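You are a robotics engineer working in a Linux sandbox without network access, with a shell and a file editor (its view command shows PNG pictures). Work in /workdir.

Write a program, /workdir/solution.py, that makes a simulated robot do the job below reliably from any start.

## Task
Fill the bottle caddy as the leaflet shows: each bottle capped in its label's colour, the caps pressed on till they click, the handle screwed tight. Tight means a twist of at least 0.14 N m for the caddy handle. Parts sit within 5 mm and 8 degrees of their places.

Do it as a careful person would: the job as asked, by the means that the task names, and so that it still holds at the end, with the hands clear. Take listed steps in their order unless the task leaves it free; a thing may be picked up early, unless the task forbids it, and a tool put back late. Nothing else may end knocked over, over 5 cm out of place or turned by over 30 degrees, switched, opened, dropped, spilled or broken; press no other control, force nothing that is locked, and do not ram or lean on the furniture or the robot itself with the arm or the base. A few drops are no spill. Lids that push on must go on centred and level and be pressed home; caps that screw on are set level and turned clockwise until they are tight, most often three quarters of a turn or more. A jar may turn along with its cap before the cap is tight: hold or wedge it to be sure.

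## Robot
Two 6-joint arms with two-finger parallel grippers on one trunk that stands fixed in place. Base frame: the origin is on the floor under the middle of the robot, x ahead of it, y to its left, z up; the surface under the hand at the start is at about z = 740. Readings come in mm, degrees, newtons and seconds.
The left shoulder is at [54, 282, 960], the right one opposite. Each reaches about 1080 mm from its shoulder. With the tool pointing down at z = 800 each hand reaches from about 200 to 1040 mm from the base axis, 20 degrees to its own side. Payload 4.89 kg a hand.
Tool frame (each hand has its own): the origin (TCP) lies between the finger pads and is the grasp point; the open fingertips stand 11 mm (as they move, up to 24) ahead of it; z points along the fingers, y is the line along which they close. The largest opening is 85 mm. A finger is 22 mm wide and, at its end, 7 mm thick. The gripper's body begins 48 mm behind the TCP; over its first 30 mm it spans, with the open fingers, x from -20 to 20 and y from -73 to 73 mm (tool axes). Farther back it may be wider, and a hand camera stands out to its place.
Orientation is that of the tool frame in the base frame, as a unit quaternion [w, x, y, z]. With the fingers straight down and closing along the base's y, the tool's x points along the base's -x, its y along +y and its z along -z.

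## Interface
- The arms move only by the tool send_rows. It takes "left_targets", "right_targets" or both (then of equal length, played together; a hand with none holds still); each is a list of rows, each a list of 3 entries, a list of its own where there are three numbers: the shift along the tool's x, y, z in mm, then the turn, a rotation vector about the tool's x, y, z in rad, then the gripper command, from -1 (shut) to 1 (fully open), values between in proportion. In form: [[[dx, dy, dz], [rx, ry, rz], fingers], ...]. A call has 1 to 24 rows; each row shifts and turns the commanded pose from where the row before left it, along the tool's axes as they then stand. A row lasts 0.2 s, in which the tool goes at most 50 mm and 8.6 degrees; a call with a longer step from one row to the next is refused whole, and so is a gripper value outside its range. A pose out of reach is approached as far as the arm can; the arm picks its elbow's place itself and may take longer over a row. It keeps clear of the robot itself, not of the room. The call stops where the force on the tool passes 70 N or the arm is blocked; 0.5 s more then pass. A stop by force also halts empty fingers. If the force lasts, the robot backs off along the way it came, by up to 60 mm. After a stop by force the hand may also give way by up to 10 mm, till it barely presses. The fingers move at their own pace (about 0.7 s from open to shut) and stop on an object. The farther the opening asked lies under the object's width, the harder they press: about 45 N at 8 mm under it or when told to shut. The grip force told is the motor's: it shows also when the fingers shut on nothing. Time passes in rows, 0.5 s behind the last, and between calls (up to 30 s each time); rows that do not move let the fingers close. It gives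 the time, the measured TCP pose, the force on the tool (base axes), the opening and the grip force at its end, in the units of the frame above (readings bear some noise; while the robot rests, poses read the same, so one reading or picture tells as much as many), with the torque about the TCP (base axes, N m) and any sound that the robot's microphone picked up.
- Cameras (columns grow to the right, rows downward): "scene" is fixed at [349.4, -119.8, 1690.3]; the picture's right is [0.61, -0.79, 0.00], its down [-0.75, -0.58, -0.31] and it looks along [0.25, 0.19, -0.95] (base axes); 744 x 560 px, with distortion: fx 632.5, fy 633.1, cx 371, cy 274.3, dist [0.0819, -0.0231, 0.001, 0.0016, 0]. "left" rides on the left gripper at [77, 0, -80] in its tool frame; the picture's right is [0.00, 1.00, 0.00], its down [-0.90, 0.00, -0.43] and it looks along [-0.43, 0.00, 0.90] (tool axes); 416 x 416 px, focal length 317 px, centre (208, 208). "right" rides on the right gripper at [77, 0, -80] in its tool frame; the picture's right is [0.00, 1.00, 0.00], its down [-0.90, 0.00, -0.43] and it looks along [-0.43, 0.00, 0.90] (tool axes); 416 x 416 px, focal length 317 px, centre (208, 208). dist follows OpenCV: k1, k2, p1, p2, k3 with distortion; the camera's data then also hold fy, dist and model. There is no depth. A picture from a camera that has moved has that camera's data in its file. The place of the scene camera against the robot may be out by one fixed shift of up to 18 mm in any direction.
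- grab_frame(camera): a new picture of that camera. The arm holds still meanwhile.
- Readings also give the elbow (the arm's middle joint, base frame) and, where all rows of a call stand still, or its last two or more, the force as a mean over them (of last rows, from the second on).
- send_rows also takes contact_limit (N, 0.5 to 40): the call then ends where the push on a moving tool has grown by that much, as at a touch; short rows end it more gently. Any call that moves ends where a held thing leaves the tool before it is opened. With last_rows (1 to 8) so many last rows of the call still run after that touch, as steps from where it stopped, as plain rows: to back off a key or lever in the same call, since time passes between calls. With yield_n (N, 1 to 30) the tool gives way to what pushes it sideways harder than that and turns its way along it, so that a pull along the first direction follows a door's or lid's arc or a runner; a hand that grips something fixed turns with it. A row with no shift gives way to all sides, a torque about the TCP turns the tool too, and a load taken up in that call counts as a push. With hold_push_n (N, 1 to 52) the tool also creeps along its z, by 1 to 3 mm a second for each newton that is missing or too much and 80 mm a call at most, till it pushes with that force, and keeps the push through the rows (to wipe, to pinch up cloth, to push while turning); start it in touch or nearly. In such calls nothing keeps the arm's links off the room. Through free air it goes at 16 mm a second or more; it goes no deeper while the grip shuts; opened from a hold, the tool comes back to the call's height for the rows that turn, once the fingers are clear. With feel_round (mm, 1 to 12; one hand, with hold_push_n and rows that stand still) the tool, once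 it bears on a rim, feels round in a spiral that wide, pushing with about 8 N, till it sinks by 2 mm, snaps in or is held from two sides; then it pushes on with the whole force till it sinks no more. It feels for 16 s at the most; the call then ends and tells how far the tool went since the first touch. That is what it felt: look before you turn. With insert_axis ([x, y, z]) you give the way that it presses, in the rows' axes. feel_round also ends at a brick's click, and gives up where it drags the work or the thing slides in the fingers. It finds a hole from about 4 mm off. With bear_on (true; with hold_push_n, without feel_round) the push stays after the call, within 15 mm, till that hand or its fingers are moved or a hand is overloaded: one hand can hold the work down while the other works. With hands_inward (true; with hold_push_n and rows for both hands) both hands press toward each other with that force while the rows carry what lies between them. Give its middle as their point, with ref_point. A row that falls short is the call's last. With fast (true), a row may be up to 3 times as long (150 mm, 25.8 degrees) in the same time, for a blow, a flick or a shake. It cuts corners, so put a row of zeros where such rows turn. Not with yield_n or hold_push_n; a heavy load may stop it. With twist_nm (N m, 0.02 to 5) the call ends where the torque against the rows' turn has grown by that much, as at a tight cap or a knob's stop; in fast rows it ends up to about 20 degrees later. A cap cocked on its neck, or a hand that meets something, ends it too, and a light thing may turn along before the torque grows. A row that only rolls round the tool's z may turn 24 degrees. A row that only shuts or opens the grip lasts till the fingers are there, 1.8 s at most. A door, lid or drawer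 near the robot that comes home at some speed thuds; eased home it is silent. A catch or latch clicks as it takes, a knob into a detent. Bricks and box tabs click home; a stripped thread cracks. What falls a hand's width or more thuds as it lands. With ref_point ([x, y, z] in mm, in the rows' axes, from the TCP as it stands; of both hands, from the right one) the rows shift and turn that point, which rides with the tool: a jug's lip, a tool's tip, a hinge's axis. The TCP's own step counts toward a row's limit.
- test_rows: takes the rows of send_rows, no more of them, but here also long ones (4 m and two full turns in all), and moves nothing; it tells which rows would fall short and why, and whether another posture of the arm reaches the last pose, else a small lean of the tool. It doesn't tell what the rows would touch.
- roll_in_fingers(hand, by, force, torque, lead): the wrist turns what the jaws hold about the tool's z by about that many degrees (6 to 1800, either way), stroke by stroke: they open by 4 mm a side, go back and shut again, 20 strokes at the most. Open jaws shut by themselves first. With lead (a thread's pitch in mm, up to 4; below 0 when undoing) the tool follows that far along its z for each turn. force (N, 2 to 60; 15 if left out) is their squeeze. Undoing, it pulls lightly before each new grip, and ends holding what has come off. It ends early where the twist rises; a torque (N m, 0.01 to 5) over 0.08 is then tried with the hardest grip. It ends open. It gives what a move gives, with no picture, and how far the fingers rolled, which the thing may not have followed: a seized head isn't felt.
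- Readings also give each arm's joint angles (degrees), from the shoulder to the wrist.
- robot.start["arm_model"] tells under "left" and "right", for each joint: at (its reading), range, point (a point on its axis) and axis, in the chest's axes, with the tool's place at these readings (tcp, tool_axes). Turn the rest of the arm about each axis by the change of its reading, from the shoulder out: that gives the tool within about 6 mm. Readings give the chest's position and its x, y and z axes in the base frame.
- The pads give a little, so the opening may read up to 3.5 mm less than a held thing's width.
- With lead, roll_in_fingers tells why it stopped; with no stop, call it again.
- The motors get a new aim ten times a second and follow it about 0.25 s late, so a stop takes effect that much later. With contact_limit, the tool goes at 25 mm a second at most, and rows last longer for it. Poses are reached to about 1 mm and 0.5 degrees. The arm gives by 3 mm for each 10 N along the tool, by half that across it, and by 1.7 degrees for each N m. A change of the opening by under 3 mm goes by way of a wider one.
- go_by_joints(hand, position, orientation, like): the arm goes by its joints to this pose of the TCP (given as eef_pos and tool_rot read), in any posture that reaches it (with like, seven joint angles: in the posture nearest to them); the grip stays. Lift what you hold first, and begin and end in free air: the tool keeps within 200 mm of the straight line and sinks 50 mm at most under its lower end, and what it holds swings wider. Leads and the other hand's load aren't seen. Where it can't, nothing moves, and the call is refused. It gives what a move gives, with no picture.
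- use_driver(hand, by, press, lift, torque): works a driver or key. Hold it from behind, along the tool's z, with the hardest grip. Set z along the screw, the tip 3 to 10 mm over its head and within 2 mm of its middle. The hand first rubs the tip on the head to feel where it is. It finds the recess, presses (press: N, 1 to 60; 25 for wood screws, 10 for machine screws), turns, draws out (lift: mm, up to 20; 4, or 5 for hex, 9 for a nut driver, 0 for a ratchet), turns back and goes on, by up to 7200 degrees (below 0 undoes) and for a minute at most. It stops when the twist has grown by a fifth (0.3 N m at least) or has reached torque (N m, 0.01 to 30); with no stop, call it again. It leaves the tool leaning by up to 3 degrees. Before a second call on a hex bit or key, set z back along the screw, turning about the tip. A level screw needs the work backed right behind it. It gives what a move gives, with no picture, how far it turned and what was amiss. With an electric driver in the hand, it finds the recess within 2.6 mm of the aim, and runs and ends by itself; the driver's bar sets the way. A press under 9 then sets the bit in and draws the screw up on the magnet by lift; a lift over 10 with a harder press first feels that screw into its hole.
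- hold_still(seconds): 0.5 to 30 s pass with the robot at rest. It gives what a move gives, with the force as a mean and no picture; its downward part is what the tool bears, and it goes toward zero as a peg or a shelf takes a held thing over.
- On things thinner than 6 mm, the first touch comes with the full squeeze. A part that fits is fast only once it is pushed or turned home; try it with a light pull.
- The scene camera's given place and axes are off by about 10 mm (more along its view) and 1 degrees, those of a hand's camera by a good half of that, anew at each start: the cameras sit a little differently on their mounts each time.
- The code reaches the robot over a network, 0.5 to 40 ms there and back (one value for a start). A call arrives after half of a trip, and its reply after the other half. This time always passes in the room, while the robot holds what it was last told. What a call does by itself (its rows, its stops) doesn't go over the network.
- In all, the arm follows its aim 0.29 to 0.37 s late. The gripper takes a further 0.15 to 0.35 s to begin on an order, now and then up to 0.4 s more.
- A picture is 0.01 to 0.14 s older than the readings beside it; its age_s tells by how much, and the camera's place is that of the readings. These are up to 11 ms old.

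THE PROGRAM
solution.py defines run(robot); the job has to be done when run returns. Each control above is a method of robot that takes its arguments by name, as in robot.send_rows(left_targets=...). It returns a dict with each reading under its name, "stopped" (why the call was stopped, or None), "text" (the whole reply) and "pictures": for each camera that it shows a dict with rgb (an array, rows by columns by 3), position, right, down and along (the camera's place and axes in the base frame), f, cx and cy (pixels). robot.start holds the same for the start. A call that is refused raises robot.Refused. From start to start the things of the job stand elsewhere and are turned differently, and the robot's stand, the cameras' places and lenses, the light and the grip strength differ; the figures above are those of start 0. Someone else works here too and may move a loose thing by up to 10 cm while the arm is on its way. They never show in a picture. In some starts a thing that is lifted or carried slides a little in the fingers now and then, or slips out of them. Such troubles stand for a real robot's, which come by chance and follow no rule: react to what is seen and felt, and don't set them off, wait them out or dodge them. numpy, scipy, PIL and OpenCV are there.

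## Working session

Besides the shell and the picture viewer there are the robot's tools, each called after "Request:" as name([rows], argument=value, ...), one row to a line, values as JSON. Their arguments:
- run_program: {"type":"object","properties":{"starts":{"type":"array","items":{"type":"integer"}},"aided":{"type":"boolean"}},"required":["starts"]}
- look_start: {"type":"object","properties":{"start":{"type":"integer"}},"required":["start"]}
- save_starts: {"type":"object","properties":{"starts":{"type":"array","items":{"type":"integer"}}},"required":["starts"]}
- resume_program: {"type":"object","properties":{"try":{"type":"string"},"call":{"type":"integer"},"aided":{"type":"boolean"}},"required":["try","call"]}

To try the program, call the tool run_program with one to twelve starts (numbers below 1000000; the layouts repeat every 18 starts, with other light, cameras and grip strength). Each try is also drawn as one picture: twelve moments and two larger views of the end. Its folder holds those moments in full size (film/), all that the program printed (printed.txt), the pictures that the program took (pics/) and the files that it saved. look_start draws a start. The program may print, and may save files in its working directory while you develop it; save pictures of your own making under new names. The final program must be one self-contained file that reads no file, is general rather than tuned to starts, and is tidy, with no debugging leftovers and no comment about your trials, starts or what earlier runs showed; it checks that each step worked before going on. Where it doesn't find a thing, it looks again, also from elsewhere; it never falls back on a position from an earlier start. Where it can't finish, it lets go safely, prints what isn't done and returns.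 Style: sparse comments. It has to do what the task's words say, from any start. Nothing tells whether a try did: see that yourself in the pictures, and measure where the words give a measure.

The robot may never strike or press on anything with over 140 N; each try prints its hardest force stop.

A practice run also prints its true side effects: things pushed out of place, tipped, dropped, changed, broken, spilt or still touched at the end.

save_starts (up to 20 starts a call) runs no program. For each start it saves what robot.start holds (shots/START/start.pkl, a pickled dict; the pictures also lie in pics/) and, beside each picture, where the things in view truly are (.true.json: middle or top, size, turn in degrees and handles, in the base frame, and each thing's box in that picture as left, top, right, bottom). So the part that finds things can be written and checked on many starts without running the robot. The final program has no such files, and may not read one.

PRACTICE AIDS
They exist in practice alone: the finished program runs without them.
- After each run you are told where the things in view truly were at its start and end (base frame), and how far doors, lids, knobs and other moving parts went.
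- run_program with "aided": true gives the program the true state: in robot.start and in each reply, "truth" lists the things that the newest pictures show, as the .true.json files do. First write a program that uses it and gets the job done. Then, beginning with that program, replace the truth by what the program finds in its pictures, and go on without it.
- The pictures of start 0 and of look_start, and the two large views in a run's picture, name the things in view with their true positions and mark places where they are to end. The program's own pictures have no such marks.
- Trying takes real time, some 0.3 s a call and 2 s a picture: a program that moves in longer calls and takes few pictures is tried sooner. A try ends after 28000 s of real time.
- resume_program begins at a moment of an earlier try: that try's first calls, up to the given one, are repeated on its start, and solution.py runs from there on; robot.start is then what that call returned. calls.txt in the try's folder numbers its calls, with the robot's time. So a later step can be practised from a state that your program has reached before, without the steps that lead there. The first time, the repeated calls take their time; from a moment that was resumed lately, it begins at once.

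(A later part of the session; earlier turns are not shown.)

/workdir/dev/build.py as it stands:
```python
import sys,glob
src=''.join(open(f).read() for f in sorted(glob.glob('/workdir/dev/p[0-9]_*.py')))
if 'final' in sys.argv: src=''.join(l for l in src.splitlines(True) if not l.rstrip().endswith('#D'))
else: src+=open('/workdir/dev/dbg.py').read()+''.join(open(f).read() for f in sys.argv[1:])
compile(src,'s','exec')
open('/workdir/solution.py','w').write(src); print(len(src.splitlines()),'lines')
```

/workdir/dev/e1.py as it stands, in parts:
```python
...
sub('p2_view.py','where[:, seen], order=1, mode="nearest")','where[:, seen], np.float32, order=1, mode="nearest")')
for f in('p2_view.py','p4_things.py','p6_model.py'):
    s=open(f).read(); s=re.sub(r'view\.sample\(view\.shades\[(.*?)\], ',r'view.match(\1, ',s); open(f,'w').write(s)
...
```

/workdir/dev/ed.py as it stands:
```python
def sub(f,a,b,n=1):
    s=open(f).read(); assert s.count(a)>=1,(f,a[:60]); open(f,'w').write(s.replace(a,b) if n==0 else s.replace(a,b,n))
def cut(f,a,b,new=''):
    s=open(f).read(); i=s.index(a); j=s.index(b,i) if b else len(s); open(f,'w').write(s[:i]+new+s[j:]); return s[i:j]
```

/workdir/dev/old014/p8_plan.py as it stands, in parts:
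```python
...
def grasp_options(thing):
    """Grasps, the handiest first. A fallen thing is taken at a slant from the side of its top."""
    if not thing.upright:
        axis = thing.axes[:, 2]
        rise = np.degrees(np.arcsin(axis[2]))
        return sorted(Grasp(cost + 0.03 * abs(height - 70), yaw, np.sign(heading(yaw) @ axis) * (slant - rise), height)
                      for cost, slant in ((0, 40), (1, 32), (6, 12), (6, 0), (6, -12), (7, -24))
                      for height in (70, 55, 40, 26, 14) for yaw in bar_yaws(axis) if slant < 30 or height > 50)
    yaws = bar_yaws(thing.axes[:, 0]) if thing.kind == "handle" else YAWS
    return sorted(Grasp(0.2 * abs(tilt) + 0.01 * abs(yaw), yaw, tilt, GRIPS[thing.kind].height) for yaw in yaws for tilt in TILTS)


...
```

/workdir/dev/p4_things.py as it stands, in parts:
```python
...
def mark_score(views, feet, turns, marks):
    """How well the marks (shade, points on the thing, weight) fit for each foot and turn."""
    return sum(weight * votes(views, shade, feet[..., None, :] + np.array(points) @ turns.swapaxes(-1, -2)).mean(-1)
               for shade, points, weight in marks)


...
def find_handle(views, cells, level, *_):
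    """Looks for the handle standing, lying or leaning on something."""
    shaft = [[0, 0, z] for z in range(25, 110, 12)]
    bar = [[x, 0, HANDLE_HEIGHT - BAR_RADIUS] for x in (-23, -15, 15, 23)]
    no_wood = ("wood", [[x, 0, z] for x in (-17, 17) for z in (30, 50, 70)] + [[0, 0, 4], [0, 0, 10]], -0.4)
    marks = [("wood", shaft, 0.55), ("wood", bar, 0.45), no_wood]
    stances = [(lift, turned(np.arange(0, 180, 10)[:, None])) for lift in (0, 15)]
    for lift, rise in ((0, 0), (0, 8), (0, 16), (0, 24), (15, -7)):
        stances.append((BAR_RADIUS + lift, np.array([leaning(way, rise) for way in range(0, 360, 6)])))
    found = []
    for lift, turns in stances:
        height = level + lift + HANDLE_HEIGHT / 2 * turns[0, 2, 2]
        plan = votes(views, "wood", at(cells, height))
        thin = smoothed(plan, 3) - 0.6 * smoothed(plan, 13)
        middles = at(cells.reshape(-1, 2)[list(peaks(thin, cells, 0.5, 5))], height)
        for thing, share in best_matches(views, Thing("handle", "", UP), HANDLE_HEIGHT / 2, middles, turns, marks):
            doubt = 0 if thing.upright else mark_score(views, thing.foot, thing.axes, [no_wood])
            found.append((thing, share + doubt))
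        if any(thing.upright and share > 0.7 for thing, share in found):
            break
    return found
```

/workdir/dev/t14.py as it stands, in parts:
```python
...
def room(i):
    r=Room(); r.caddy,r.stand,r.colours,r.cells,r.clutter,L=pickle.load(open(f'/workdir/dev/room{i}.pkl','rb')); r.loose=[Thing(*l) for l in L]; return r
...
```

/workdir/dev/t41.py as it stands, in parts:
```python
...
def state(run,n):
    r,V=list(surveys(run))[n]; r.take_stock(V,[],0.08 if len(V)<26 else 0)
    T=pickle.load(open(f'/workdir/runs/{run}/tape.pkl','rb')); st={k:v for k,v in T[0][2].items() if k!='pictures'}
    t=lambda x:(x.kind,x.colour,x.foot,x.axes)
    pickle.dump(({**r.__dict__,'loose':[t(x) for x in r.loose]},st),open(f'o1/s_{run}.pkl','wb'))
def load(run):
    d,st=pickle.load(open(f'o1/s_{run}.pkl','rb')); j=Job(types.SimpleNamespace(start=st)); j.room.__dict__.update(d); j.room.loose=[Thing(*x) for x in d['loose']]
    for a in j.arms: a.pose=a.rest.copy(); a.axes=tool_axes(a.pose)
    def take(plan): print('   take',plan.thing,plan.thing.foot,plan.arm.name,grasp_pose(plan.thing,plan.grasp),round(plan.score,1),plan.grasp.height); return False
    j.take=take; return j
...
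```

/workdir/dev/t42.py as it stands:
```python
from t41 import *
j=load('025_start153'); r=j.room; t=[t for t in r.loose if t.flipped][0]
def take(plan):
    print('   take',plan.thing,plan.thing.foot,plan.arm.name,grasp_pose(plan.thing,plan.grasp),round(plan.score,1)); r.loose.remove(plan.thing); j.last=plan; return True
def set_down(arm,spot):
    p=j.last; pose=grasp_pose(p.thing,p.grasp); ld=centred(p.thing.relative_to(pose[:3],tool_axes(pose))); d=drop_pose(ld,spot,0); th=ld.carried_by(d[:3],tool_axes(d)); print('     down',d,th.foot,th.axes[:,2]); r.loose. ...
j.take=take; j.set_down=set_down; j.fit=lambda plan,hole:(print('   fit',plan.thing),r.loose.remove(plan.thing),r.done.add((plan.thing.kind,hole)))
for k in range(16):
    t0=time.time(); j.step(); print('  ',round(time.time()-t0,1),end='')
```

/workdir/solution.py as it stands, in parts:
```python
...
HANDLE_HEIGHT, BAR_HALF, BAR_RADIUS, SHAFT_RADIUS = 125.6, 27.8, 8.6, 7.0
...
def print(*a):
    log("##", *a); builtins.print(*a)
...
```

```bash
cd /workdir/dev; sed -i 's/d=drop_pose(ld,spot,0)/d=drop_pose(ld,spot,plan_drop(r,arm,ld,p.grasp.width,spot,r.things())[1])/' t42.py; python3 t42.py | tail -11 | cut -c1-130; python3 build.py final; awk 'length>120' ../solution.py; grep -n "log(\|#D\|open(\|pickle" ../solution.py; grep -n "#" ../solution.py
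```

```text
   0.7   fit blue cap
   0.8   fit yellow cap
   0.9   fit green cap
   0.4   fit blue cap
   0.3   fit yellow cap
   0.3   take red cap [355.74 285.31 754.  ] left [ 336.34  265.9   766.68 -135.     45.      0.  ] 11.5
     down [338.4  222.61 767.45  30.   -45.     0.  ] [349.38 228.94 740.  ] [ 0. -0.  1.]
   0.2   fit red cap
   0.3   take handle [ 481.37 -220.57  763.6 ] right [ 477.73 -228.77  777.97 -113.92  -17.      0.  ] -2.4
     down [293.74  18.94 763.96   0.   -24.     0.  ] [286.58  18.94 748.6 ] [1. 0. 0.]
   7.5
1502 lines
145:        chroma = np.log(self.smooth[..., [0, 2]] / self.smooth[..., 1:2])
146:        light = np.log(self.smooth.mean(2))
13:# Heights in the base frame and sizes of the parts, in mm.
323:# Convex pieces of each kind of thing from its foot up, with the shade they show ("paint": the thing's colour).
594:# The leaflet's stand, in a frame under the middle of its front edge, with x leading away from the robot.
818:# A pose of a hand is x, y, z of the TCP, then yaw, tilt and roll (degrees) away from pointing straight down.
864:# Points on the housings of the wrist's first two joints: x outward along the first axis, y along the second.
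966:# For an upright thing: its width between the pads and the height of the fingertips over its foot.
968:# For a lying thing: its width, and the places along it that suit standing it up and only moving it.
1126:# Where the cameras look from, for the left hand: x and y from the caddy, z, yaw and tilt.
1132:# The same from the robot's middle, for finding the caddy.
```

```bash
cd /workdir/dev; for r in 025_start153 019_start117 019_start124 017_start52; do echo $r; awk '/cand handle/{print} /^survey/{print "--"}' ../runs/$r/log.txt | awk '$NF>0.4 || $1=="--"' | cut -c1-80 | head -14; done; grep -n "seen" ../runs/019_start124/log.txt | tail -8
```

```text
025_start153
   cand handle [ 484.7 -221.8  748.6] [-0.4 -0.9 -0. ] 0.75
   cand handle [ 484.7 -222.   748.6] [-0.4 -0.9 -0. ] 0.76
   cand handle [ 481.3 -220.5  763.6] [-0.4 -0.9 -0.1] 0.64
--
   cand handle [ 484.3 -221.4  748.6] [-0.4 -0.9  0. ] 0.72
   cand handle [ 487.  -217.1  748.6] [-0.5 -0.9  0.1] 0.48
   cand handle [ 481.4 -220.6  763.6] [-0.4 -0.9 -0.1] 0.72
--
019_start117
   cand handle [ 485.7 -221.9  748.6] [-0.4 -0.9  0. ] 0.81
   cand handle [ 487.5 -216.8  748.6] [-0.4 -0.9  0.1] 0.43
   cand handle [ 482.9 -221.2  763.6] [-0.4 -0.9 -0.1] 0.67
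--
   cand handle [ 485.  -221.9  748.6] [-0.4 -0.9  0. ] 0.81
   cand handle [ 486.8 -216.8  748.6] [-0.4 -0.9  0.1] 0.43
   cand handle [ 481.3 -220.9  763.6] [-0.4 -0.9 -0.1] 0.70
--
   cand handle [ 483.3 -220.9  748.6] [-0.4 -0.9  0. ] 0.80
   cand handle [ 480.3 -220.3  763.6] [-0.4 -0.9 -0.1] 0.71
--
   cand handle [ 482.8 -221.   748.6] [-0.4 -0.9  0. ] 0.78
   cand handle [ 484.8 -216.   748.6] [-0.4 -0.9  0.1] 0.48
   cand handle [ 480.9 -220.7  763.6] [-0.4 -0.9 -0.1] 0.72
019_start124
   cand handle [ 571.9 -219.8  748.6] [ 0.5 -0.9  0.2] 0.55
   cand handle [ 571.8 -219.8  748.6] [ 0.5 -0.9  0.2] 0.54
   cand handle [ 571.9 -219.8  748.6] [ 0.5 -0.9  0.2] 0.54
   cand handle [ 573.4 -221.9  748.6] [ 0.5 -0.9  0.2] 0.53
   cand handle [ 569.4 -220.2  763.6] [ 0.5 -0.9 -0. ] 0.47
--
   cand handle [ 572.  -219.8  748.6] [ 0.5 -0.9  0.2] 0.58
   cand handle [ 572.  -219.7  748.6] [ 0.5 -0.9  0.2] 0.57
   cand handle [ 572.  -219.7  748.6] [ 0.5 -0.9  0.2] 0.57
   cand handle [ 572.1 -219.7  748.6] [ 0.5 -0.9  0.2] 0.56
   cand handle [ 568.9 -220.3  763.6] [ 0.5 -0.9 -0. ] 0.41
--
--
017_start52
  cand handle [ 572.7 -221.   748.6] [ 0.5 -0.9  0.2] 0.56
  cand handle [ 572.7 -221.   748.6] [ 0.5 -0.9  0.2] 0.56
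  cand handle [ 572.7 -220.9  748.6] [ 0.5 -0.9  0.2] 0.56
  cand handle [ 574.4 -223.8  748.6] [ 0.5 -0.9  0.2] 0.54
  cand handle [ 572.7 -219.   763.6] [ 0.5 -0.9 -0. ] 0.42
--
  cand handle [ 572.6 -220.4  748.6] [ 0.5 -0.9  0.2] 0.55
  cand handle [ 572.6 -220.4  748.6] [ 0.5 -0.9  0.2] 0.55
  cand handle [ 573.5 -221.6  748.6] [ 0.5 -0.9  0.2] 0.53
  cand handle [ 574.4 -223.4  748.6] [ 0.5 -0.9  0.2] 0.51
  cand handle [ 569.7 -220.7  763.6] [ 0.5 -0.9 -0. ] 0.41
--
  cand handle [ 572.4 -220.6  748.6] [ 0.5 -0.9  0.2] 0.56
  cand handle [ 572.4 -220.6  748.6] [ 0.5 -0.9  0.2] 0.55
665:  seen [ 0.7 -0.5  0. ] 0.48 0.0 True
687:  seen [1.5 0.6 0. ] 0.96 0.0 True
690:  seen [-0.2 -0.8  0. ] 0.77 0.0 True
694:  seen [-0.1  0.4  0. ] 0.83 0.0 True
718:  seen [-1.3  0.3  0. ] 0.86 -0.2 True
743:  seen [-0.6 -0.2  0. ] 0.98 -0.2 True
746:  seen [-0.1  0.2  0. ] 1.0 -0.1 True
750:  seen [ 0.3 -0.   0. ] 0.97 -0.1 True
```

```bash
cd /workdir/dev; python3 - <<'E'
from ed import *
sub('p4_things.py','''            doubt = 0 if thing.upright else mark_score(views, thing.foot, thing.axes, [no_wood])
            found.append((thing, share + doubt))
''','''            if not thing.upright:
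                share += mark_score(views, thing.foot, thing.axes, [no_wood]) - 0.08 * (lift > BAR_RADIUS)
            found.append((thing, share))
''')
E
python3 -c "
from t41 import *
state('025_start153',-1); print([(str(t),t.foot) for t in load('025_start153').room.loose if t.kind=='handle'])"
mkdir -p old026; cp p?_*.py old026/; python3 build.py final; awk 'length>120' ../solution.py; md5sum ../solution.py; tail -12 ../solution.py
```

```text
[('handle', array([ 484.3 , -221.41,  748.6 ]))]
1503 lines
7a77d366af262426f04ad6b813793a55  ../solution.py
        left = [str(room.seat(kind, hole)) for kind in PIECES for hole in room.open_seats(kind)]
        return f"Not done: {', '.join(left)}." if left else "The caddy is filled, capped and has its handle."


def run(robot):
    job = Job(robot)
    for stage in (job.work, job.withdraw):
        try:
            stage()
        except (Stuck, Mishap, robot.Refused) as reason:
            print(f"Stopped: {reason}.")
    print(job.report())
```

Request:
run_program(starts=[207,199,200,205,206,209,211,213,215])

```text
start 207: the program ran to its end; ended at 1110 s after 716 calls; force stops 0; side effects: none; picture: runs/026_start207/film.png
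truly, at the start (base frame, mm): bottle caddy middle [619.0, 109.0, 775.0], turned -91.0 degrees; small vinegar bottle middle [466.0, 130.0, 801.0], turned 127.0 degrees; small vinegar bottle middle [383.0, -132.0, 801.0], turned 152.0 degrees; small soy sauce bottle middle [687.0, -159.0, 801.0], turned -16.0 degrees; small soy sauce bottle middle [520.0, 366.0, 801.0], turned 150.0 degrees; small fish sauce bottle middle [359.0, 340.0, 801.0], turned 76.0 degrees; small fish sauce bottle middle [448.0, -8.0, 801.0], turned 103.0 degrees; small cooking oil bottle middle [793.0, 368.0, 801.0], turned -73.0 degrees; small cooking oil bottle middle [641.0, -89.0, 801.0], turned 177.0 degrees; bottle cap middle [671.0, 295.0, 749.0], turned -13.0 degrees; bottle cap middle [594.0, 326.0, 749.0], turned 30.0 degrees; bottle cap middle [462.0, 212.0, 749.0], turned -23.0 degrees; bottle cap middle [858.0, -200.0, 749.0], turned 45.0 degrees; bottle cap middle [379.0, -199.0, 749.0], turned -48.0 degrees; bottle cap middle [467.0, 49.0, 749.0], turned -88.0 degrees; bottle cap middle [341.0, 119.0, 749.0], turned 22.0 degrees
truly, at the end (base frame, mm): bottle caddy middle [619.0, 109.0, 775.0], turned -91.0 degrees; small vinegar bottle middle [660.0, 204.0, 809.0], turned 128.0 degrees; small vinegar bottle middle [584.0, 204.0, 809.0], turned 115.0 degrees; small soy sauce bottle middle [582.0, 143.0, 809.0], turned -16.0 degrees; small soy sauce bottle middle [658.0, 140.0, 809.0], turned 149.0 degrees; small fish sauce bottle middle [658.0, 77.0, 809.0], turned 75.0 degrees; small fish sauce bottle middle [580.0, 79.0, 809.0], turned 104.0 degrees; small cooking oil bottle middle [655.0, 14.0, 809.0], turned -73.0 degrees; small cooking oil bottle middle [579.0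, 15.0, 809.0], turned 177.0 degrees; bottle cap middle [584.0, 204.0, 863.0], turned 62.0 degrees; bottle cap middle [660.0, 204.0, 863.0], turned 98.0 degrees; bottle cap middle [658.0, 140.0, 863.0], turned -24.0 degrees; bottle cap middle [582.0, 143.0, 863.0], turned -30.0 degrees; bottle cap middle [658.0, 77.0, 863.0], turned -48.0 degrees; bottle cap middle [580.0, 79.0, 863.0], turned -87.0 degrees; bottle cap middle [579.0, 15.0, 863.0], turned 21.0 degrees
Looking again: the green bottle slipped out of the fingers.
Looking again: the green cap is no longer where it was.
Looking again: the handle slipped out of the fingers.
The caddy is filled, capped and has its handle.

start 199: the program ran to its end; ended at 838 s after 561 calls; force stops 0; side effects: none; picture: runs/026_start199/film.png
truly, at the start (base frame, mm): bottle caddy middle [746.0, -24.0, 775.0], turned -90.0 degrees; small vinegar bottle middle [746.0, 192.0, 801.0], turned 150.0 degrees; small vinegar bottle middle [563.0, -339.0, 801.0], turned -64.0 degrees; small soy sauce bottle middle [857.0, -225.0, 801.0], turned -115.0 degrees; small soy sauce bottle middle [646.0, 231.0, 801.0], turned 52.0 degrees; small fish sauce bottle middle [472.0, 151.0, 801.0], turned -58.0 degrees; small fish sauce bottle middle [720.0, -236.0, 801.0], turned 150.0 degrees; small cooking oil bottle middle [517.0, -15.0, 801.0], turned 139.0 degrees; small cooking oil bottle middle [578.0, -157.0, 801.0], turned 96.0 degrees; bottle cap middle [584.0, -42.0, 749.0], turned 154.0 degrees; bottle cap middle [812.0, 285.0, 749.0], turned 89.0 degrees; bottle cap middle [876.0, 46.0, 749.0], turned 34.0 degrees; bottle cap middle [632.0, -27.0, 749.0], turned -93.0 degrees; bottle cap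 middle [749.0, -303.0, 749.0], turned -84.0 degrees; bottle cap middle [814.0, 165.0, 749.0], turned 48.0 degrees; bottle cap middle [566.0, 65.0, 749.0], turned 76.0 degrees
truly, at the end (base frame, mm): bottle caddy middle [746.0, -24.0, 775.0], turned -90.0 degrees; small vinegar bottle middle [782.0, 72.0, 809.0], turned 150.0 degrees; small vinegar bottle middle [706.0, 73.0, 809.0], turned -65.0 degrees; small soy sauce bottle middle [707.0, 8.0, 809.0], turned -115.0 degrees; small soy sauce bottle middle [783.0, 9.0, 809.0], turned 52.0 degrees; small fish sauce bottle middle [707.0, -58.0, 809.0], turned -58.0 degrees; small fish sauce bottle middle [785.0, -54.0, 809.0], turned 150.0 degrees; small cooking oil bottle middle [709.0, -120.0, 809.0], turned 139.0 degrees; small cooking oil bottle middle [785.0, -120.0, 809.0], turned 96.0 degrees; bottle cap middle [706.0, 73.0, 863.0], turned 153.0 degrees; bottle cap middle [782.0, 72.0, 863.0], turned 148.0 degrees; bottle cap middle [783.0, 9.0, 863.0], turned 34.0 degrees; bottle cap middle [707.0, 8.0, 863.0], turned -93.0 degrees; bottle cap middle [707.0, -58.0, 863.0], turned -129.0 degrees; bottle cap middle [785.0, -54.0, 863.0], turned 107.0 degrees; bottle cap middle [709.0, -120.0, 863.0], turned 77.0 degrees
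The caddy is filled, capped and has its handle.

start 200: the program ran to its end; ended at 902 s after 622 calls; force stops 0; side effects: none; picture: runs/026_start200/film.png
truly, at the start (base frame, mm): bottle caddy middle [613.0, 131.0, 775.0], turned -89.0 degrees; small vinegar bottle middle [486.0, 34.0, 801.0], turned 136.0 degrees; small vinegar bottle middle [808.0, -133.0, 801.0], turned 71.0 degrees; small soy sauce bottle middle [667.0, -89.0, 801.0], turned 83.0 degrees; small soy sauce bottle middle [469.0, 313.0, 801.0], turned -89.0 degrees; small fish sauce bottle middle [499.0, 412.0, 801.0], turned 64.0 degrees; small fish sauce bottle middle [351.0, -100.0, 801.0], turned 48.0 degrees; small cooking oil bottle middle [695.0, 365.0, 801.0], turned 90.0 degrees; small cooking oil bottle middle [463.0, -47.0, 801.0], turned -16.0 degrees; bottle cap middle [483.0, 209.0, 749.0], turned -60.0 degrees; bottle cap middle [602.0, 316.0, 749.0], turned 129.0 degrees; bottle cap middle [728.0, 94.0, 749.0], turned 32.0 degrees; bottle cap middle [609.0, -74.0, 749.0], turned -169.0 degrees; bottle cap middle [384.0, -22.0, 749.0], turned -25.0 degrees; bottle cap middle [766.0, 422.0, 749.0], turned 170.0 degrees; bottle cap middle [387.0, 106.0, 749.0], turned -108.0 degrees
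truly, at the end (base frame, mm): bottle caddy middle [613.0, 131.0, 775.0], turned -89.0 degrees; small vinegar bottle middle [649.0, 227.0, 809.0], turned 136.0 degrees; small vinegar bottle middle [575.0, 225.0, 809.0], turned 149.0 degrees; small soy sauce bottle middle [574.0, 162.0, 809.0], turned 84.0 degrees; small soy sauce bottle middle [650.0, 164.0, 809.0], turned -89.0 degrees; small fish sauce bottle middle [650.0, 99.0, 809.0], turned 65.0 degrees; small fish sauce bottle middle [577.0, 97.0, 809.0], turned 46.0 degrees; small cooking oil bottle middle [651.0, 37.0, 809.0], turned 90.0 degrees; small cooking oil bottle middle [575.0, 33.0, 809.0], turned -16.0 degrees; bottle cap middle [649.0, 227.0, 863.0], turned -59.0 degrees; bottle cap middle [575.0, 225.0, 863.0], turned -156.0 degrees; bottle cap middle [650.0, 164.0, 863.0], turned 33.0 degrees; bottle cap middle [574.0, 162.0, 863.0], turned 176.0 degrees; bottle cap middle [577.0, 97.0, 863.0], turned -26.0 degrees; bottle cap middle [650.0, 99.0, 863.0], turned -174.0 degrees; bottle cap middle [575.0, 33.0, 863.0], turned -108.0 degrees
Looking again: the yellow bottle slipped out of the fingers.
Looking again: the green cap is no longer where it was.
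The caddy is filled, capped and has its handle.

start 205: the program ran to its end; ended at 969 s after 620 calls; force stops 0; side effects: none; picture: runs/026_start205/film.png
truly, at the start (base frame, mm): bottle caddy middle [609.0, -34.0, 775.0], turned -90.0 degrees; small vinegar bottle middle [344.0, 95.0, 801.0], turned 99.0 degrees; small vinegar bottle middle [692.0, -249.0, 801.0], turned -3.0 degrees; small soy sauce bottle middle [817.0, -312.0, 801.0], turned -121.0 degrees; small soy sauce bottle middle [569.0, 219.0, 801.0], turned -141.0 degrees; small fish sauce bottle middle [661.0, 163.0, 801.0], turned -77.0 degrees; small fish sauce bottle middle [471.0, -80.0, 801.0], turned 86.0 degrees; small cooking oil bottle middle [425.0, 281.0, 801.0], turned 170.0 degrees; small cooking oil bottle middle [528.0, -216.0, 801.0], turned -9.0 degrees; bottle cap middle [461.0, 101.0, 749.0], turned 96.0 degrees; bottle cap middle [705.0, 257.0, 749.0], turned -43.0 degrees; bottle cap middle [378.0, -13.0, 749.0], turned 127.0 degrees; bottle cap middle [438.0, -12.0, 749.0], turned 30.0 degrees; bottle cap middle [633.0, -217.0, 749.0], turned -96.0 degrees; bottle cap middle [508.0, 136.0, 749.0], turned -94.0 degrees; bottle cap middle [725.0, -29.0, 749.0], turned 101.0 degrees
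truly, at the end (base frame, mm): bottle caddy middle [609.0, -34.0, 775.0], turned -90.0 degrees; small vinegar bottle middle [572.0, 61.0, 809.0], turned 101.0 degrees; small vinegar bottle middle [646.0, 63.0, 809.0], turned -2.0 degrees; small soy sauce bottle middle [569.0, -2.0, 809.0], turned -165.0 degrees; small soy sauce bottle middle [647.0, -1.0, 809.0], turned -140.0 degrees; small fish sauce bottle middle [647.0, -66.0, 809.0], turned -77.0 degrees; small fish sauce bottle middle [571.0, -67.0, 809.0], turned 86.0 degrees; small cooking oil bottle middle [571.0, -130.0, 809.0], turned 168.0 degrees; small cooking oil bottle middle [646.0, -129.0, 809.0], turned -9.0 degrees; bottle cap middle [572.0, 61.0, 863.0], turned 98.0 degrees; bottle cap middle [646.0, 63.0, 863.0], turned -42.0 degrees; bottle cap middle [647.0, -1.0, 863.0], turned 127.0 degrees; bottle cap middle [569.0, -2.0, 863.0], turned 31.0 degrees; bottle cap middle [571.0, -67.0, 863.0], turned -171.0 degrees; bottle cap middle [647.0, -66.0, 863.0], turned -78.0 degrees; bottle cap middle [646.0, -129.0, 863.0], turned 102.0 degrees
The caddy is filled, capped and has its handle.

start 206: the program ran to its end; ended at 975 s after 631 calls; force stops 0; side effects: none; picture: runs/026_start206/film.png
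truly, at the start (base frame, mm): bottle caddy middle [726.0, 16.0, 775.0], turned -88.0 degrees; small vinegar bottle middle [518.0, -2.0, 801.0], turned -12.0 degrees; small vinegar bottle middle [742.0, -255.0, 801.0], turned -49.0 degrees; small soy sauce bottle middle [647.0, -165.0, 801.0], turned -94.0 degrees; small soy sauce bottle middle [452.0, 76.0, 801.0], turned 91.0 degrees; small fish sauce bottle middle [597.0, 309.0, 801.0], turned -2.0 degrees; small fish sauce bottle middle [814.0, -164.0, 801.0], turned -102.0 degrees; small cooking oil bottle middle [739.0, 280.0, 801.0], turned 120.0 degrees; small cooking oil bottle middle [815.0, -242.0, 801.0], turned 3.0 degrees; bottle cap middle [579.0, 6.0, 749.0], turned -68.0 degrees; bottle cap middle [804.0, 190.0, 749.0], turned 154.0 degrees; bottle cap middle [550.0, 87.0, 749.0], turned 114.0 degrees; bottle cap middle [578.0, -65.0, 749.0], turned 133.0 degrees; bottle cap middle [935.0, -289.0, 749.0], turned 43.0 degrees; bottle cap middle [532.0, 145.0, 749.0], turned 136.0 degrees; bottle cap middle [689.0, 211.0, 749.0], turned -29.0 degrees
truly, at the end (base frame, mm): bottle caddy middle [726.0, 16.0, 775.0], turned -88.0 degrees; small vinegar bottle middle [761.0, 115.0, 809.0], turned -13.0 degrees; small vinegar bottle middle [684.0, 110.0, 809.0], turned -47.0 degrees; small soy sauce bottle middle [763.0, 51.0, 809.0], turned -94.0 degrees; small soy sauce bottle middle [686.0, 47.0, 809.0], turned 91.0 degrees; small fish sauce bottle middle [766.0, -14.0, 809.0], turned -2.0 degrees; small fish sauce bottle middle [688.0, -15.0, 809.0], turned -102.0 degrees; small cooking oil bottle middle [692.0, -80.0, 809.0], turned 120.0 degrees; small cooking oil bottle middle [766.0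, -80.0, 809.0], turned 3.0 degrees; bottle cap middle [761.0, 115.0, 863.0], turned -68.0 degrees; bottle cap middle [684.0, 110.0, 863.0], turned -116.0 degrees; bottle cap middle [763.0, 51.0, 863.0], turned 129.0 degrees; bottle cap middle [686.0, 47.0, 863.0], turned 132.0 degrees; bottle cap middle [766.0, -14.0, 863.0], turned 43.0 degrees; bottle cap middle [688.0, -15.0, 863.0], turned 137.0 degrees; bottle cap middle [692.0, -80.0, 863.0], turned 16.0 degrees
Looking again: the red cap is no longer where it was.
The caddy is filled, capped and has its handle.

start 209: the program ran to its end; ended at 977 s after 644 calls; force stops 0; side effects: none; picture: runs/026_start209/film.png
truly, at the start (base frame, mm): bottle caddy middle [639.0, -21.0, 775.0], turned -96.0 degrees; small vinegar bottle middle [512.0, 286.0, 801.0], turned -18.0 degrees; small vinegar bottle middle [466.0, -172.0, 801.0], turned -41.0 degrees; small soy sauce bottle middle [630.0, -221.0, 801.0], turned -169.0 degrees; small soy sauce bottle middle [349.0, 63.0, 801.0], turned 165.0 degrees; small fish sauce bottle middle [346.0, 267.0, 801.0], turned -46.0 degrees; small fish sauce bottle middle [394.0, -172.0, 801.0], turned -15.0 degrees; small cooking oil bottle middle [497.0, 121.0, 801.0], turned 90.0 degrees; small cooking oil bottle middle [739.0, -314.0, 801.0], turned -105.0 degrees; bottle cap middle [415.0, 126.0, 749.0], turned 70.0 degrees; bottle cap middle [736.0, 166.0, 749.0], turned 153.0 degrees; bottle cap middle [639.0, 171.0, 749.0], turned -148.0 degrees; bottle cap middle [295.0, -197.0, 749.0], turned -101.0 degrees; bottle cap middle [350.0, -52.0, 749.0], turned 70.0 degrees; bottle cap middle [681.0, 256.0, 749.0], turned -132.0 degrees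; bottle cap middle [416.0, -53.0, 749.0], turned 29.0 degrees
truly, at the end (base frame, mm): bottle caddy middle [639.0, -21.0, 775.0], turned -96.0 degrees; small vinegar bottle middle [685.0, 71.0, 809.0], turned -17.0 degrees; small vinegar bottle middle [609.0, 79.0, 809.0], turned -41.0 degrees; small soy sauce bottle middle [679.0, 9.0, 809.0], turned -169.0 degrees; small soy sauce bottle middle [604.0, 14.0, 809.0], turned 166.0 degrees; small fish sauce bottle middle [673.0, -57.0, 809.0], turned -45.0 degrees; small fish sauce bottle middle [598.0, -48.0, 809.0], turned -14.0 degrees; small cooking oil bottle middle [591.0, -113.0, 809.0], turned 92.0 degrees; small cooking oil bottle middle [668.0, -120.0, 809.0], turned -104.0 degrees; bottle cap middle [609.0, 79.0, 863.0], turned 71.0 degrees; bottle cap middle [685.0, 71.0, 863.0], turned 169.0 degrees; bottle cap middle [604.0, 14.0, 863.0], turned -87.0 degrees; bottle cap middle [679.0, 9.0, 863.0], turned -101.0 degrees; bottle cap middle [598.0, -48.0, 863.0], turned 71.0 degrees; bottle cap middle [673.0, -57.0, 863.0], turned -135.0 degrees; bottle cap middle [668.0, -120.0, 863.0], turned 30.0 degrees
Looking again: the green bottle slipped out of the fingers.
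Looking again: the blue bottle slipped out of the fingers.
The caddy is filled, capped and has its handle.

start 211: the program ran to its end; ended at 859 s after 566 calls; force stops 0; side effects: none; picture: runs/026_start211/film.png
truly, at the start (base frame, mm): bottle caddy middle [713.0, -21.0, 775.0], turned -88.0 degrees; small vinegar bottle middle [805.0, 155.0, 801.0], turned 2.0 degrees; small vinegar bottle middle [629.0, -210.0, 801.0], turned 94.0 degrees; small soy sauce bottle middle [698.0, -286.0, 801.0], turned -166.0 degrees; small soy sauce bottle middle [709.0, 183.0, 801.0], turned -40.0 degrees; small fish sauce bottle middle [513.0, 18.0, 801.0], turned 13.0 degrees; small fish sauce bottle middle [444.0, -224.0, 801.0], turned 138.0 degrees; small cooking oil bottle middle [842.0, 244.0, 801.0], turned -91.0 degrees; small cooking oil bottle middle [818.0, -290.0, 801.0], turned -139.0 degrees; bottle cap middle [412.0, -64.0, 749.0], turned -49.0 degrees; bottle cap middle [531.0, 112.0, 749.0], turned -13.0 degrees; bottle cap middle [607.0, 180.0, 749.0], turned 130.0 degrees; bottle cap middle [581.0, -119.0, 749.0], turned 87.0 degrees; bottle cap middle [839.0, -152.0, 749.0], turned 69.0 degrees; bottle cap middle [621.0, 250.0, 749.0], turned 44.0 degrees; bottle cap middle [482.0, -137.0, 749.0], turned -142.0 degrees
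truly, at the end (base frame, mm): bottle caddy middle [713.0, -21.0, 775.0], turned -88.0 degrees; small vinegar bottle middle [746.0, 77.0, 809.0], turned 3.0 degrees; small vinegar bottle middle [670.0, 75.0, 809.0], turned 97.0 degrees; small soy sauce bottle middle [749.0, 13.0, 809.0], turned -166.0 degrees; small soy sauce bottle middle [673.0, 11.0, 809.0], turned -41.0 degrees; small fish sauce bottle middle [676.0, -54.0, 809.0], turned 13.0 degrees; small fish sauce bottle middle [751.0, -51.0, 809.0], turned 138.0 degrees; small cooking oil bottle middle [679.0, -120.0, 809.0], turned -90.0 degrees; small cooking oil bottle middle [754.0, -114.0, 809.0], turned -139.0 degrees; bottle cap middle [670.0, 75.0, 863.0], turned -49.0 degrees; bottle cap middle [746.0, 77.0, 863.0], turned -11.0 degrees; bottle cap middle [749.0, 13.0, 863.0], turned 130.0 degrees; bottle cap middle [673.0, 11.0, 863.0], turned 86.0 degrees; bottle cap middle [676.0, -54.0, 863.0], turned 70.0 degrees; bottle cap middle [751.0, -51.0, 863.0], turned 43.0 degrees; bottle cap middle [679.0, -120.0, 863.0], turned -142.0 degrees
The caddy is filled, capped and has its handle.

start 213: the program ran to its end; ended at 763 s after 510 calls; force stops 0; side effects: none; picture: runs/026_start213/film.png
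truly, at the start (base frame, mm): bottle caddy middle [646.0, -28.0, 775.0], turned -90.0 degrees; small vinegar bottle middle [731.0, 246.0, 801.0], turned -118.0 degrees; small vinegar bottle middle [739.0, -286.0, 801.0], turned -149.0 degrees; small soy sauce bottle middle [336.0, -117.0, 801.0], turned 43.0 degrees; small soy sauce bottle middle [409.0, 191.0, 801.0], turned 171.0 degrees; small fish sauce bottle middle [477.0, 133.0, 801.0], turned 66.0 degrees; small fish sauce bottle middle [570.0, -222.0, 801.0], turned 46.0 degrees; small cooking oil bottle middle [445.0, -127.0, 801.0], turned 80.0 degrees; small cooking oil bottle middle [409.0, -260.0, 801.0], turned -52.0 degrees; bottle cap middle [566.0, 151.0, 749.0], turned 94.0 degrees; bottle cap middle [515.0, 216.0, 749.0], turned 133.0 degrees; bottle cap middle [317.0, 69.0, 749.0], turned -138.0 degrees; bottle cap middle [649.0, -317.0, 749.0], turned -54.0 degrees; bottle cap middle [500.0, -63.0, 749.0], turned 24.0 degrees; bottle cap middle [404.0, 103.0, 749.0], turned -24.0 degrees; bottle cap middle [463.0, 35.0, 749.0], turned 5.0 degrees
truly, at the end (base frame, mm): bottle caddy middle [646.0, -28.0, 775.0], turned -90.0 degrees; small vinegar bottle middle [683.0, 67.0, 809.0], turned -117.0 degrees; small vinegar bottle middle [606.0, 68.0, 809.0], turned -148.0 degrees; small soy sauce bottle middle [606.0, 5.0, 809.0], turned 43.0 degrees; small soy sauce bottle middle [685.0, 5.0, 809.0], turned 171.0 degrees; small fish sauce bottle middle [608.0, -59.0, 809.0], turned 66.0 degrees; small fish sauce bottle middle [682.0, -60.0, 809.0], turned 47.0 degrees; small cooking oil bottle middle [608.0, -123.0, 809.0], turned 80.0 degrees; small cooking oil bottle middle [683.0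, -125.0, 809.0], turned -52.0 degrees; bottle cap middle [606.0, 68.0, 863.0], turned 139.0 degrees; bottle cap middle [683.0, 67.0, 863.0], turned 134.0 degrees; bottle cap middle [606.0, 5.0, 863.0], turned -139.0 degrees; bottle cap middle [685.0, 5.0, 863.0], turned -115.0 degrees; bottle cap middle [682.0, -60.0, 863.0], turned 25.0 degrees; bottle cap middle [608.0, -59.0, 863.0], turned -24.0 degrees; bottle cap middle [608.0, -123.0, 863.0], turned 6.0 degrees
The caddy is filled, capped and has its handle.

start 215: the program ran to its end; ended at 1118 s after 738 calls; force stops 0; side effects: none; picture: runs/026_start215/film.png
truly, at the start (base frame, mm): bottle caddy middle [598.0, -78.0, 775.0], turned -88.0 degrees; small vinegar bottle middle [331.0, 24.0, 801.0], turned -136.0 degrees; small vinegar bottle middle [376.0, -355.0, 801.0], turned 14.0 degrees; small soy sauce bottle middle [686.0, -331.0, 801.0], turned 71.0 degrees; small soy sauce bottle middle [634.0, 225.0, 801.0], turned 137.0 degrees; small fish sauce bottle middle [712.0, 134.0, 801.0], turned 1.0 degrees; small fish sauce bottle middle [671.0, -257.0, 801.0], turned -74.0 degrees; small cooking oil bottle middle [505.0, 130.0, 801.0], turned 170.0 degrees; small cooking oil bottle middle [588.0, -279.0, 801.0], turned 34.0 degrees; bottle cap middle [425.0, -268.0, 749.0], turned -58.0 degrees; bottle cap middle [410.0, -41.0, 749.0], turned -98.0 degrees; bottle cap middle [476.0, 73.0, 749.0], turned -174.0 degrees; bottle cap middle [477.0, -149.0, 749.0], turned 4.0 degrees; bottle cap middle [737.0, -228.0, 749.0], turned 110.0 degrees; bottle cap middle [501.0, 215.0, 749.0], turned 172.0 degrees; bottle cap middle [333.0, -51.0, 749.0], turned -37.0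 degrees
truly, at the end (base frame, mm): bottle caddy middle [598.0, -78.0, 775.0], turned -88.0 degrees; small vinegar bottle middle [556.0, 16.0, 809.0], turned -136.0 degrees; small vinegar bottle middle [634.0, 19.0, 809.0], turned 14.0 degrees; small soy sauce bottle middle [636.0, -46.0, 809.0], turned 71.0 degrees; small soy sauce bottle middle [560.0, -46.0, 809.0], turned 136.0 degrees; small fish sauce bottle middle [561.0, -112.0, 809.0], turned 1.0 degrees; small fish sauce bottle middle [637.0, -110.0, 809.0], turned -74.0 degrees; small cooking oil bottle middle [563.0, -174.0, 809.0], turned 170.0 degrees; small cooking oil bottle middle [639.0, -171.0, 809.0], turned 34.0 degrees; bottle cap middle [634.0, 19.0, 863.0], turned -59.0 degrees; bottle cap middle [556.0, 16.0, 863.0], turned 135.0 degrees; bottle cap middle [636.0, -46.0, 863.0], turned -174.0 degrees; bottle cap middle [560.0, -46.0, 863.0], turned 13.0 degrees; bottle cap middle [561.0, -112.0, 863.0], turned 147.0 degrees; bottle cap middle [637.0, -110.0, 863.0], turned 172.0 degrees; bottle cap middle [639.0, -171.0, 863.0], turned -36.0 degrees
Looking again: the red cap is no longer where it was.
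Looking again: the green cap slipped out of the fingers.
Looking again: the blue cap slipped out of the fingers.
The caddy is filled, capped and has its handle.
```

```bash
cd /workdir/dev; cat > ends.py <<'E'
import sys,glob,json,numpy as np,cv2
tiles=[]
for d in sorted(glob.glob(f'/workdir/runs/{sys.argv[1]}_*')):
    P=sorted(glob.glob(d+'/pics/*.json'),key=lambda f:int(f.split('/')[-1].split('_')[0]))[-14:]
    f=min(P,key=lambda f:json.load(open(f))['position'][2])
    im=cv2.imread(f[:-5]+'.png')[::-1,::-1].copy(); im=np.clip(im*(200/np.percentile(im,85)),0,255).astype(np.uint8)
    cv2.putText(im,d.split('start')[1],(8,26),0,.9,(0,0,0),2); tiles.append(im)
while len(tiles)%3: tiles.append(0*tiles[0])
cv2.imwrite(f'/workdir/dev/o1/ends_{sys.argv[1]}.png',np.vstack([np.hstack(tiles[i:i+3]) for i in range(0,len(tiles),3)]))
E
python3 ends.py 026; md5sum ../solution.py ../runs/026_start207/solution.py
```

```text
7a77d366af262426f04ad6b813793a55  ../solution.py
7a77d366af262426f04ad6b813793a55  ../runs/026_start207/solution.py
```

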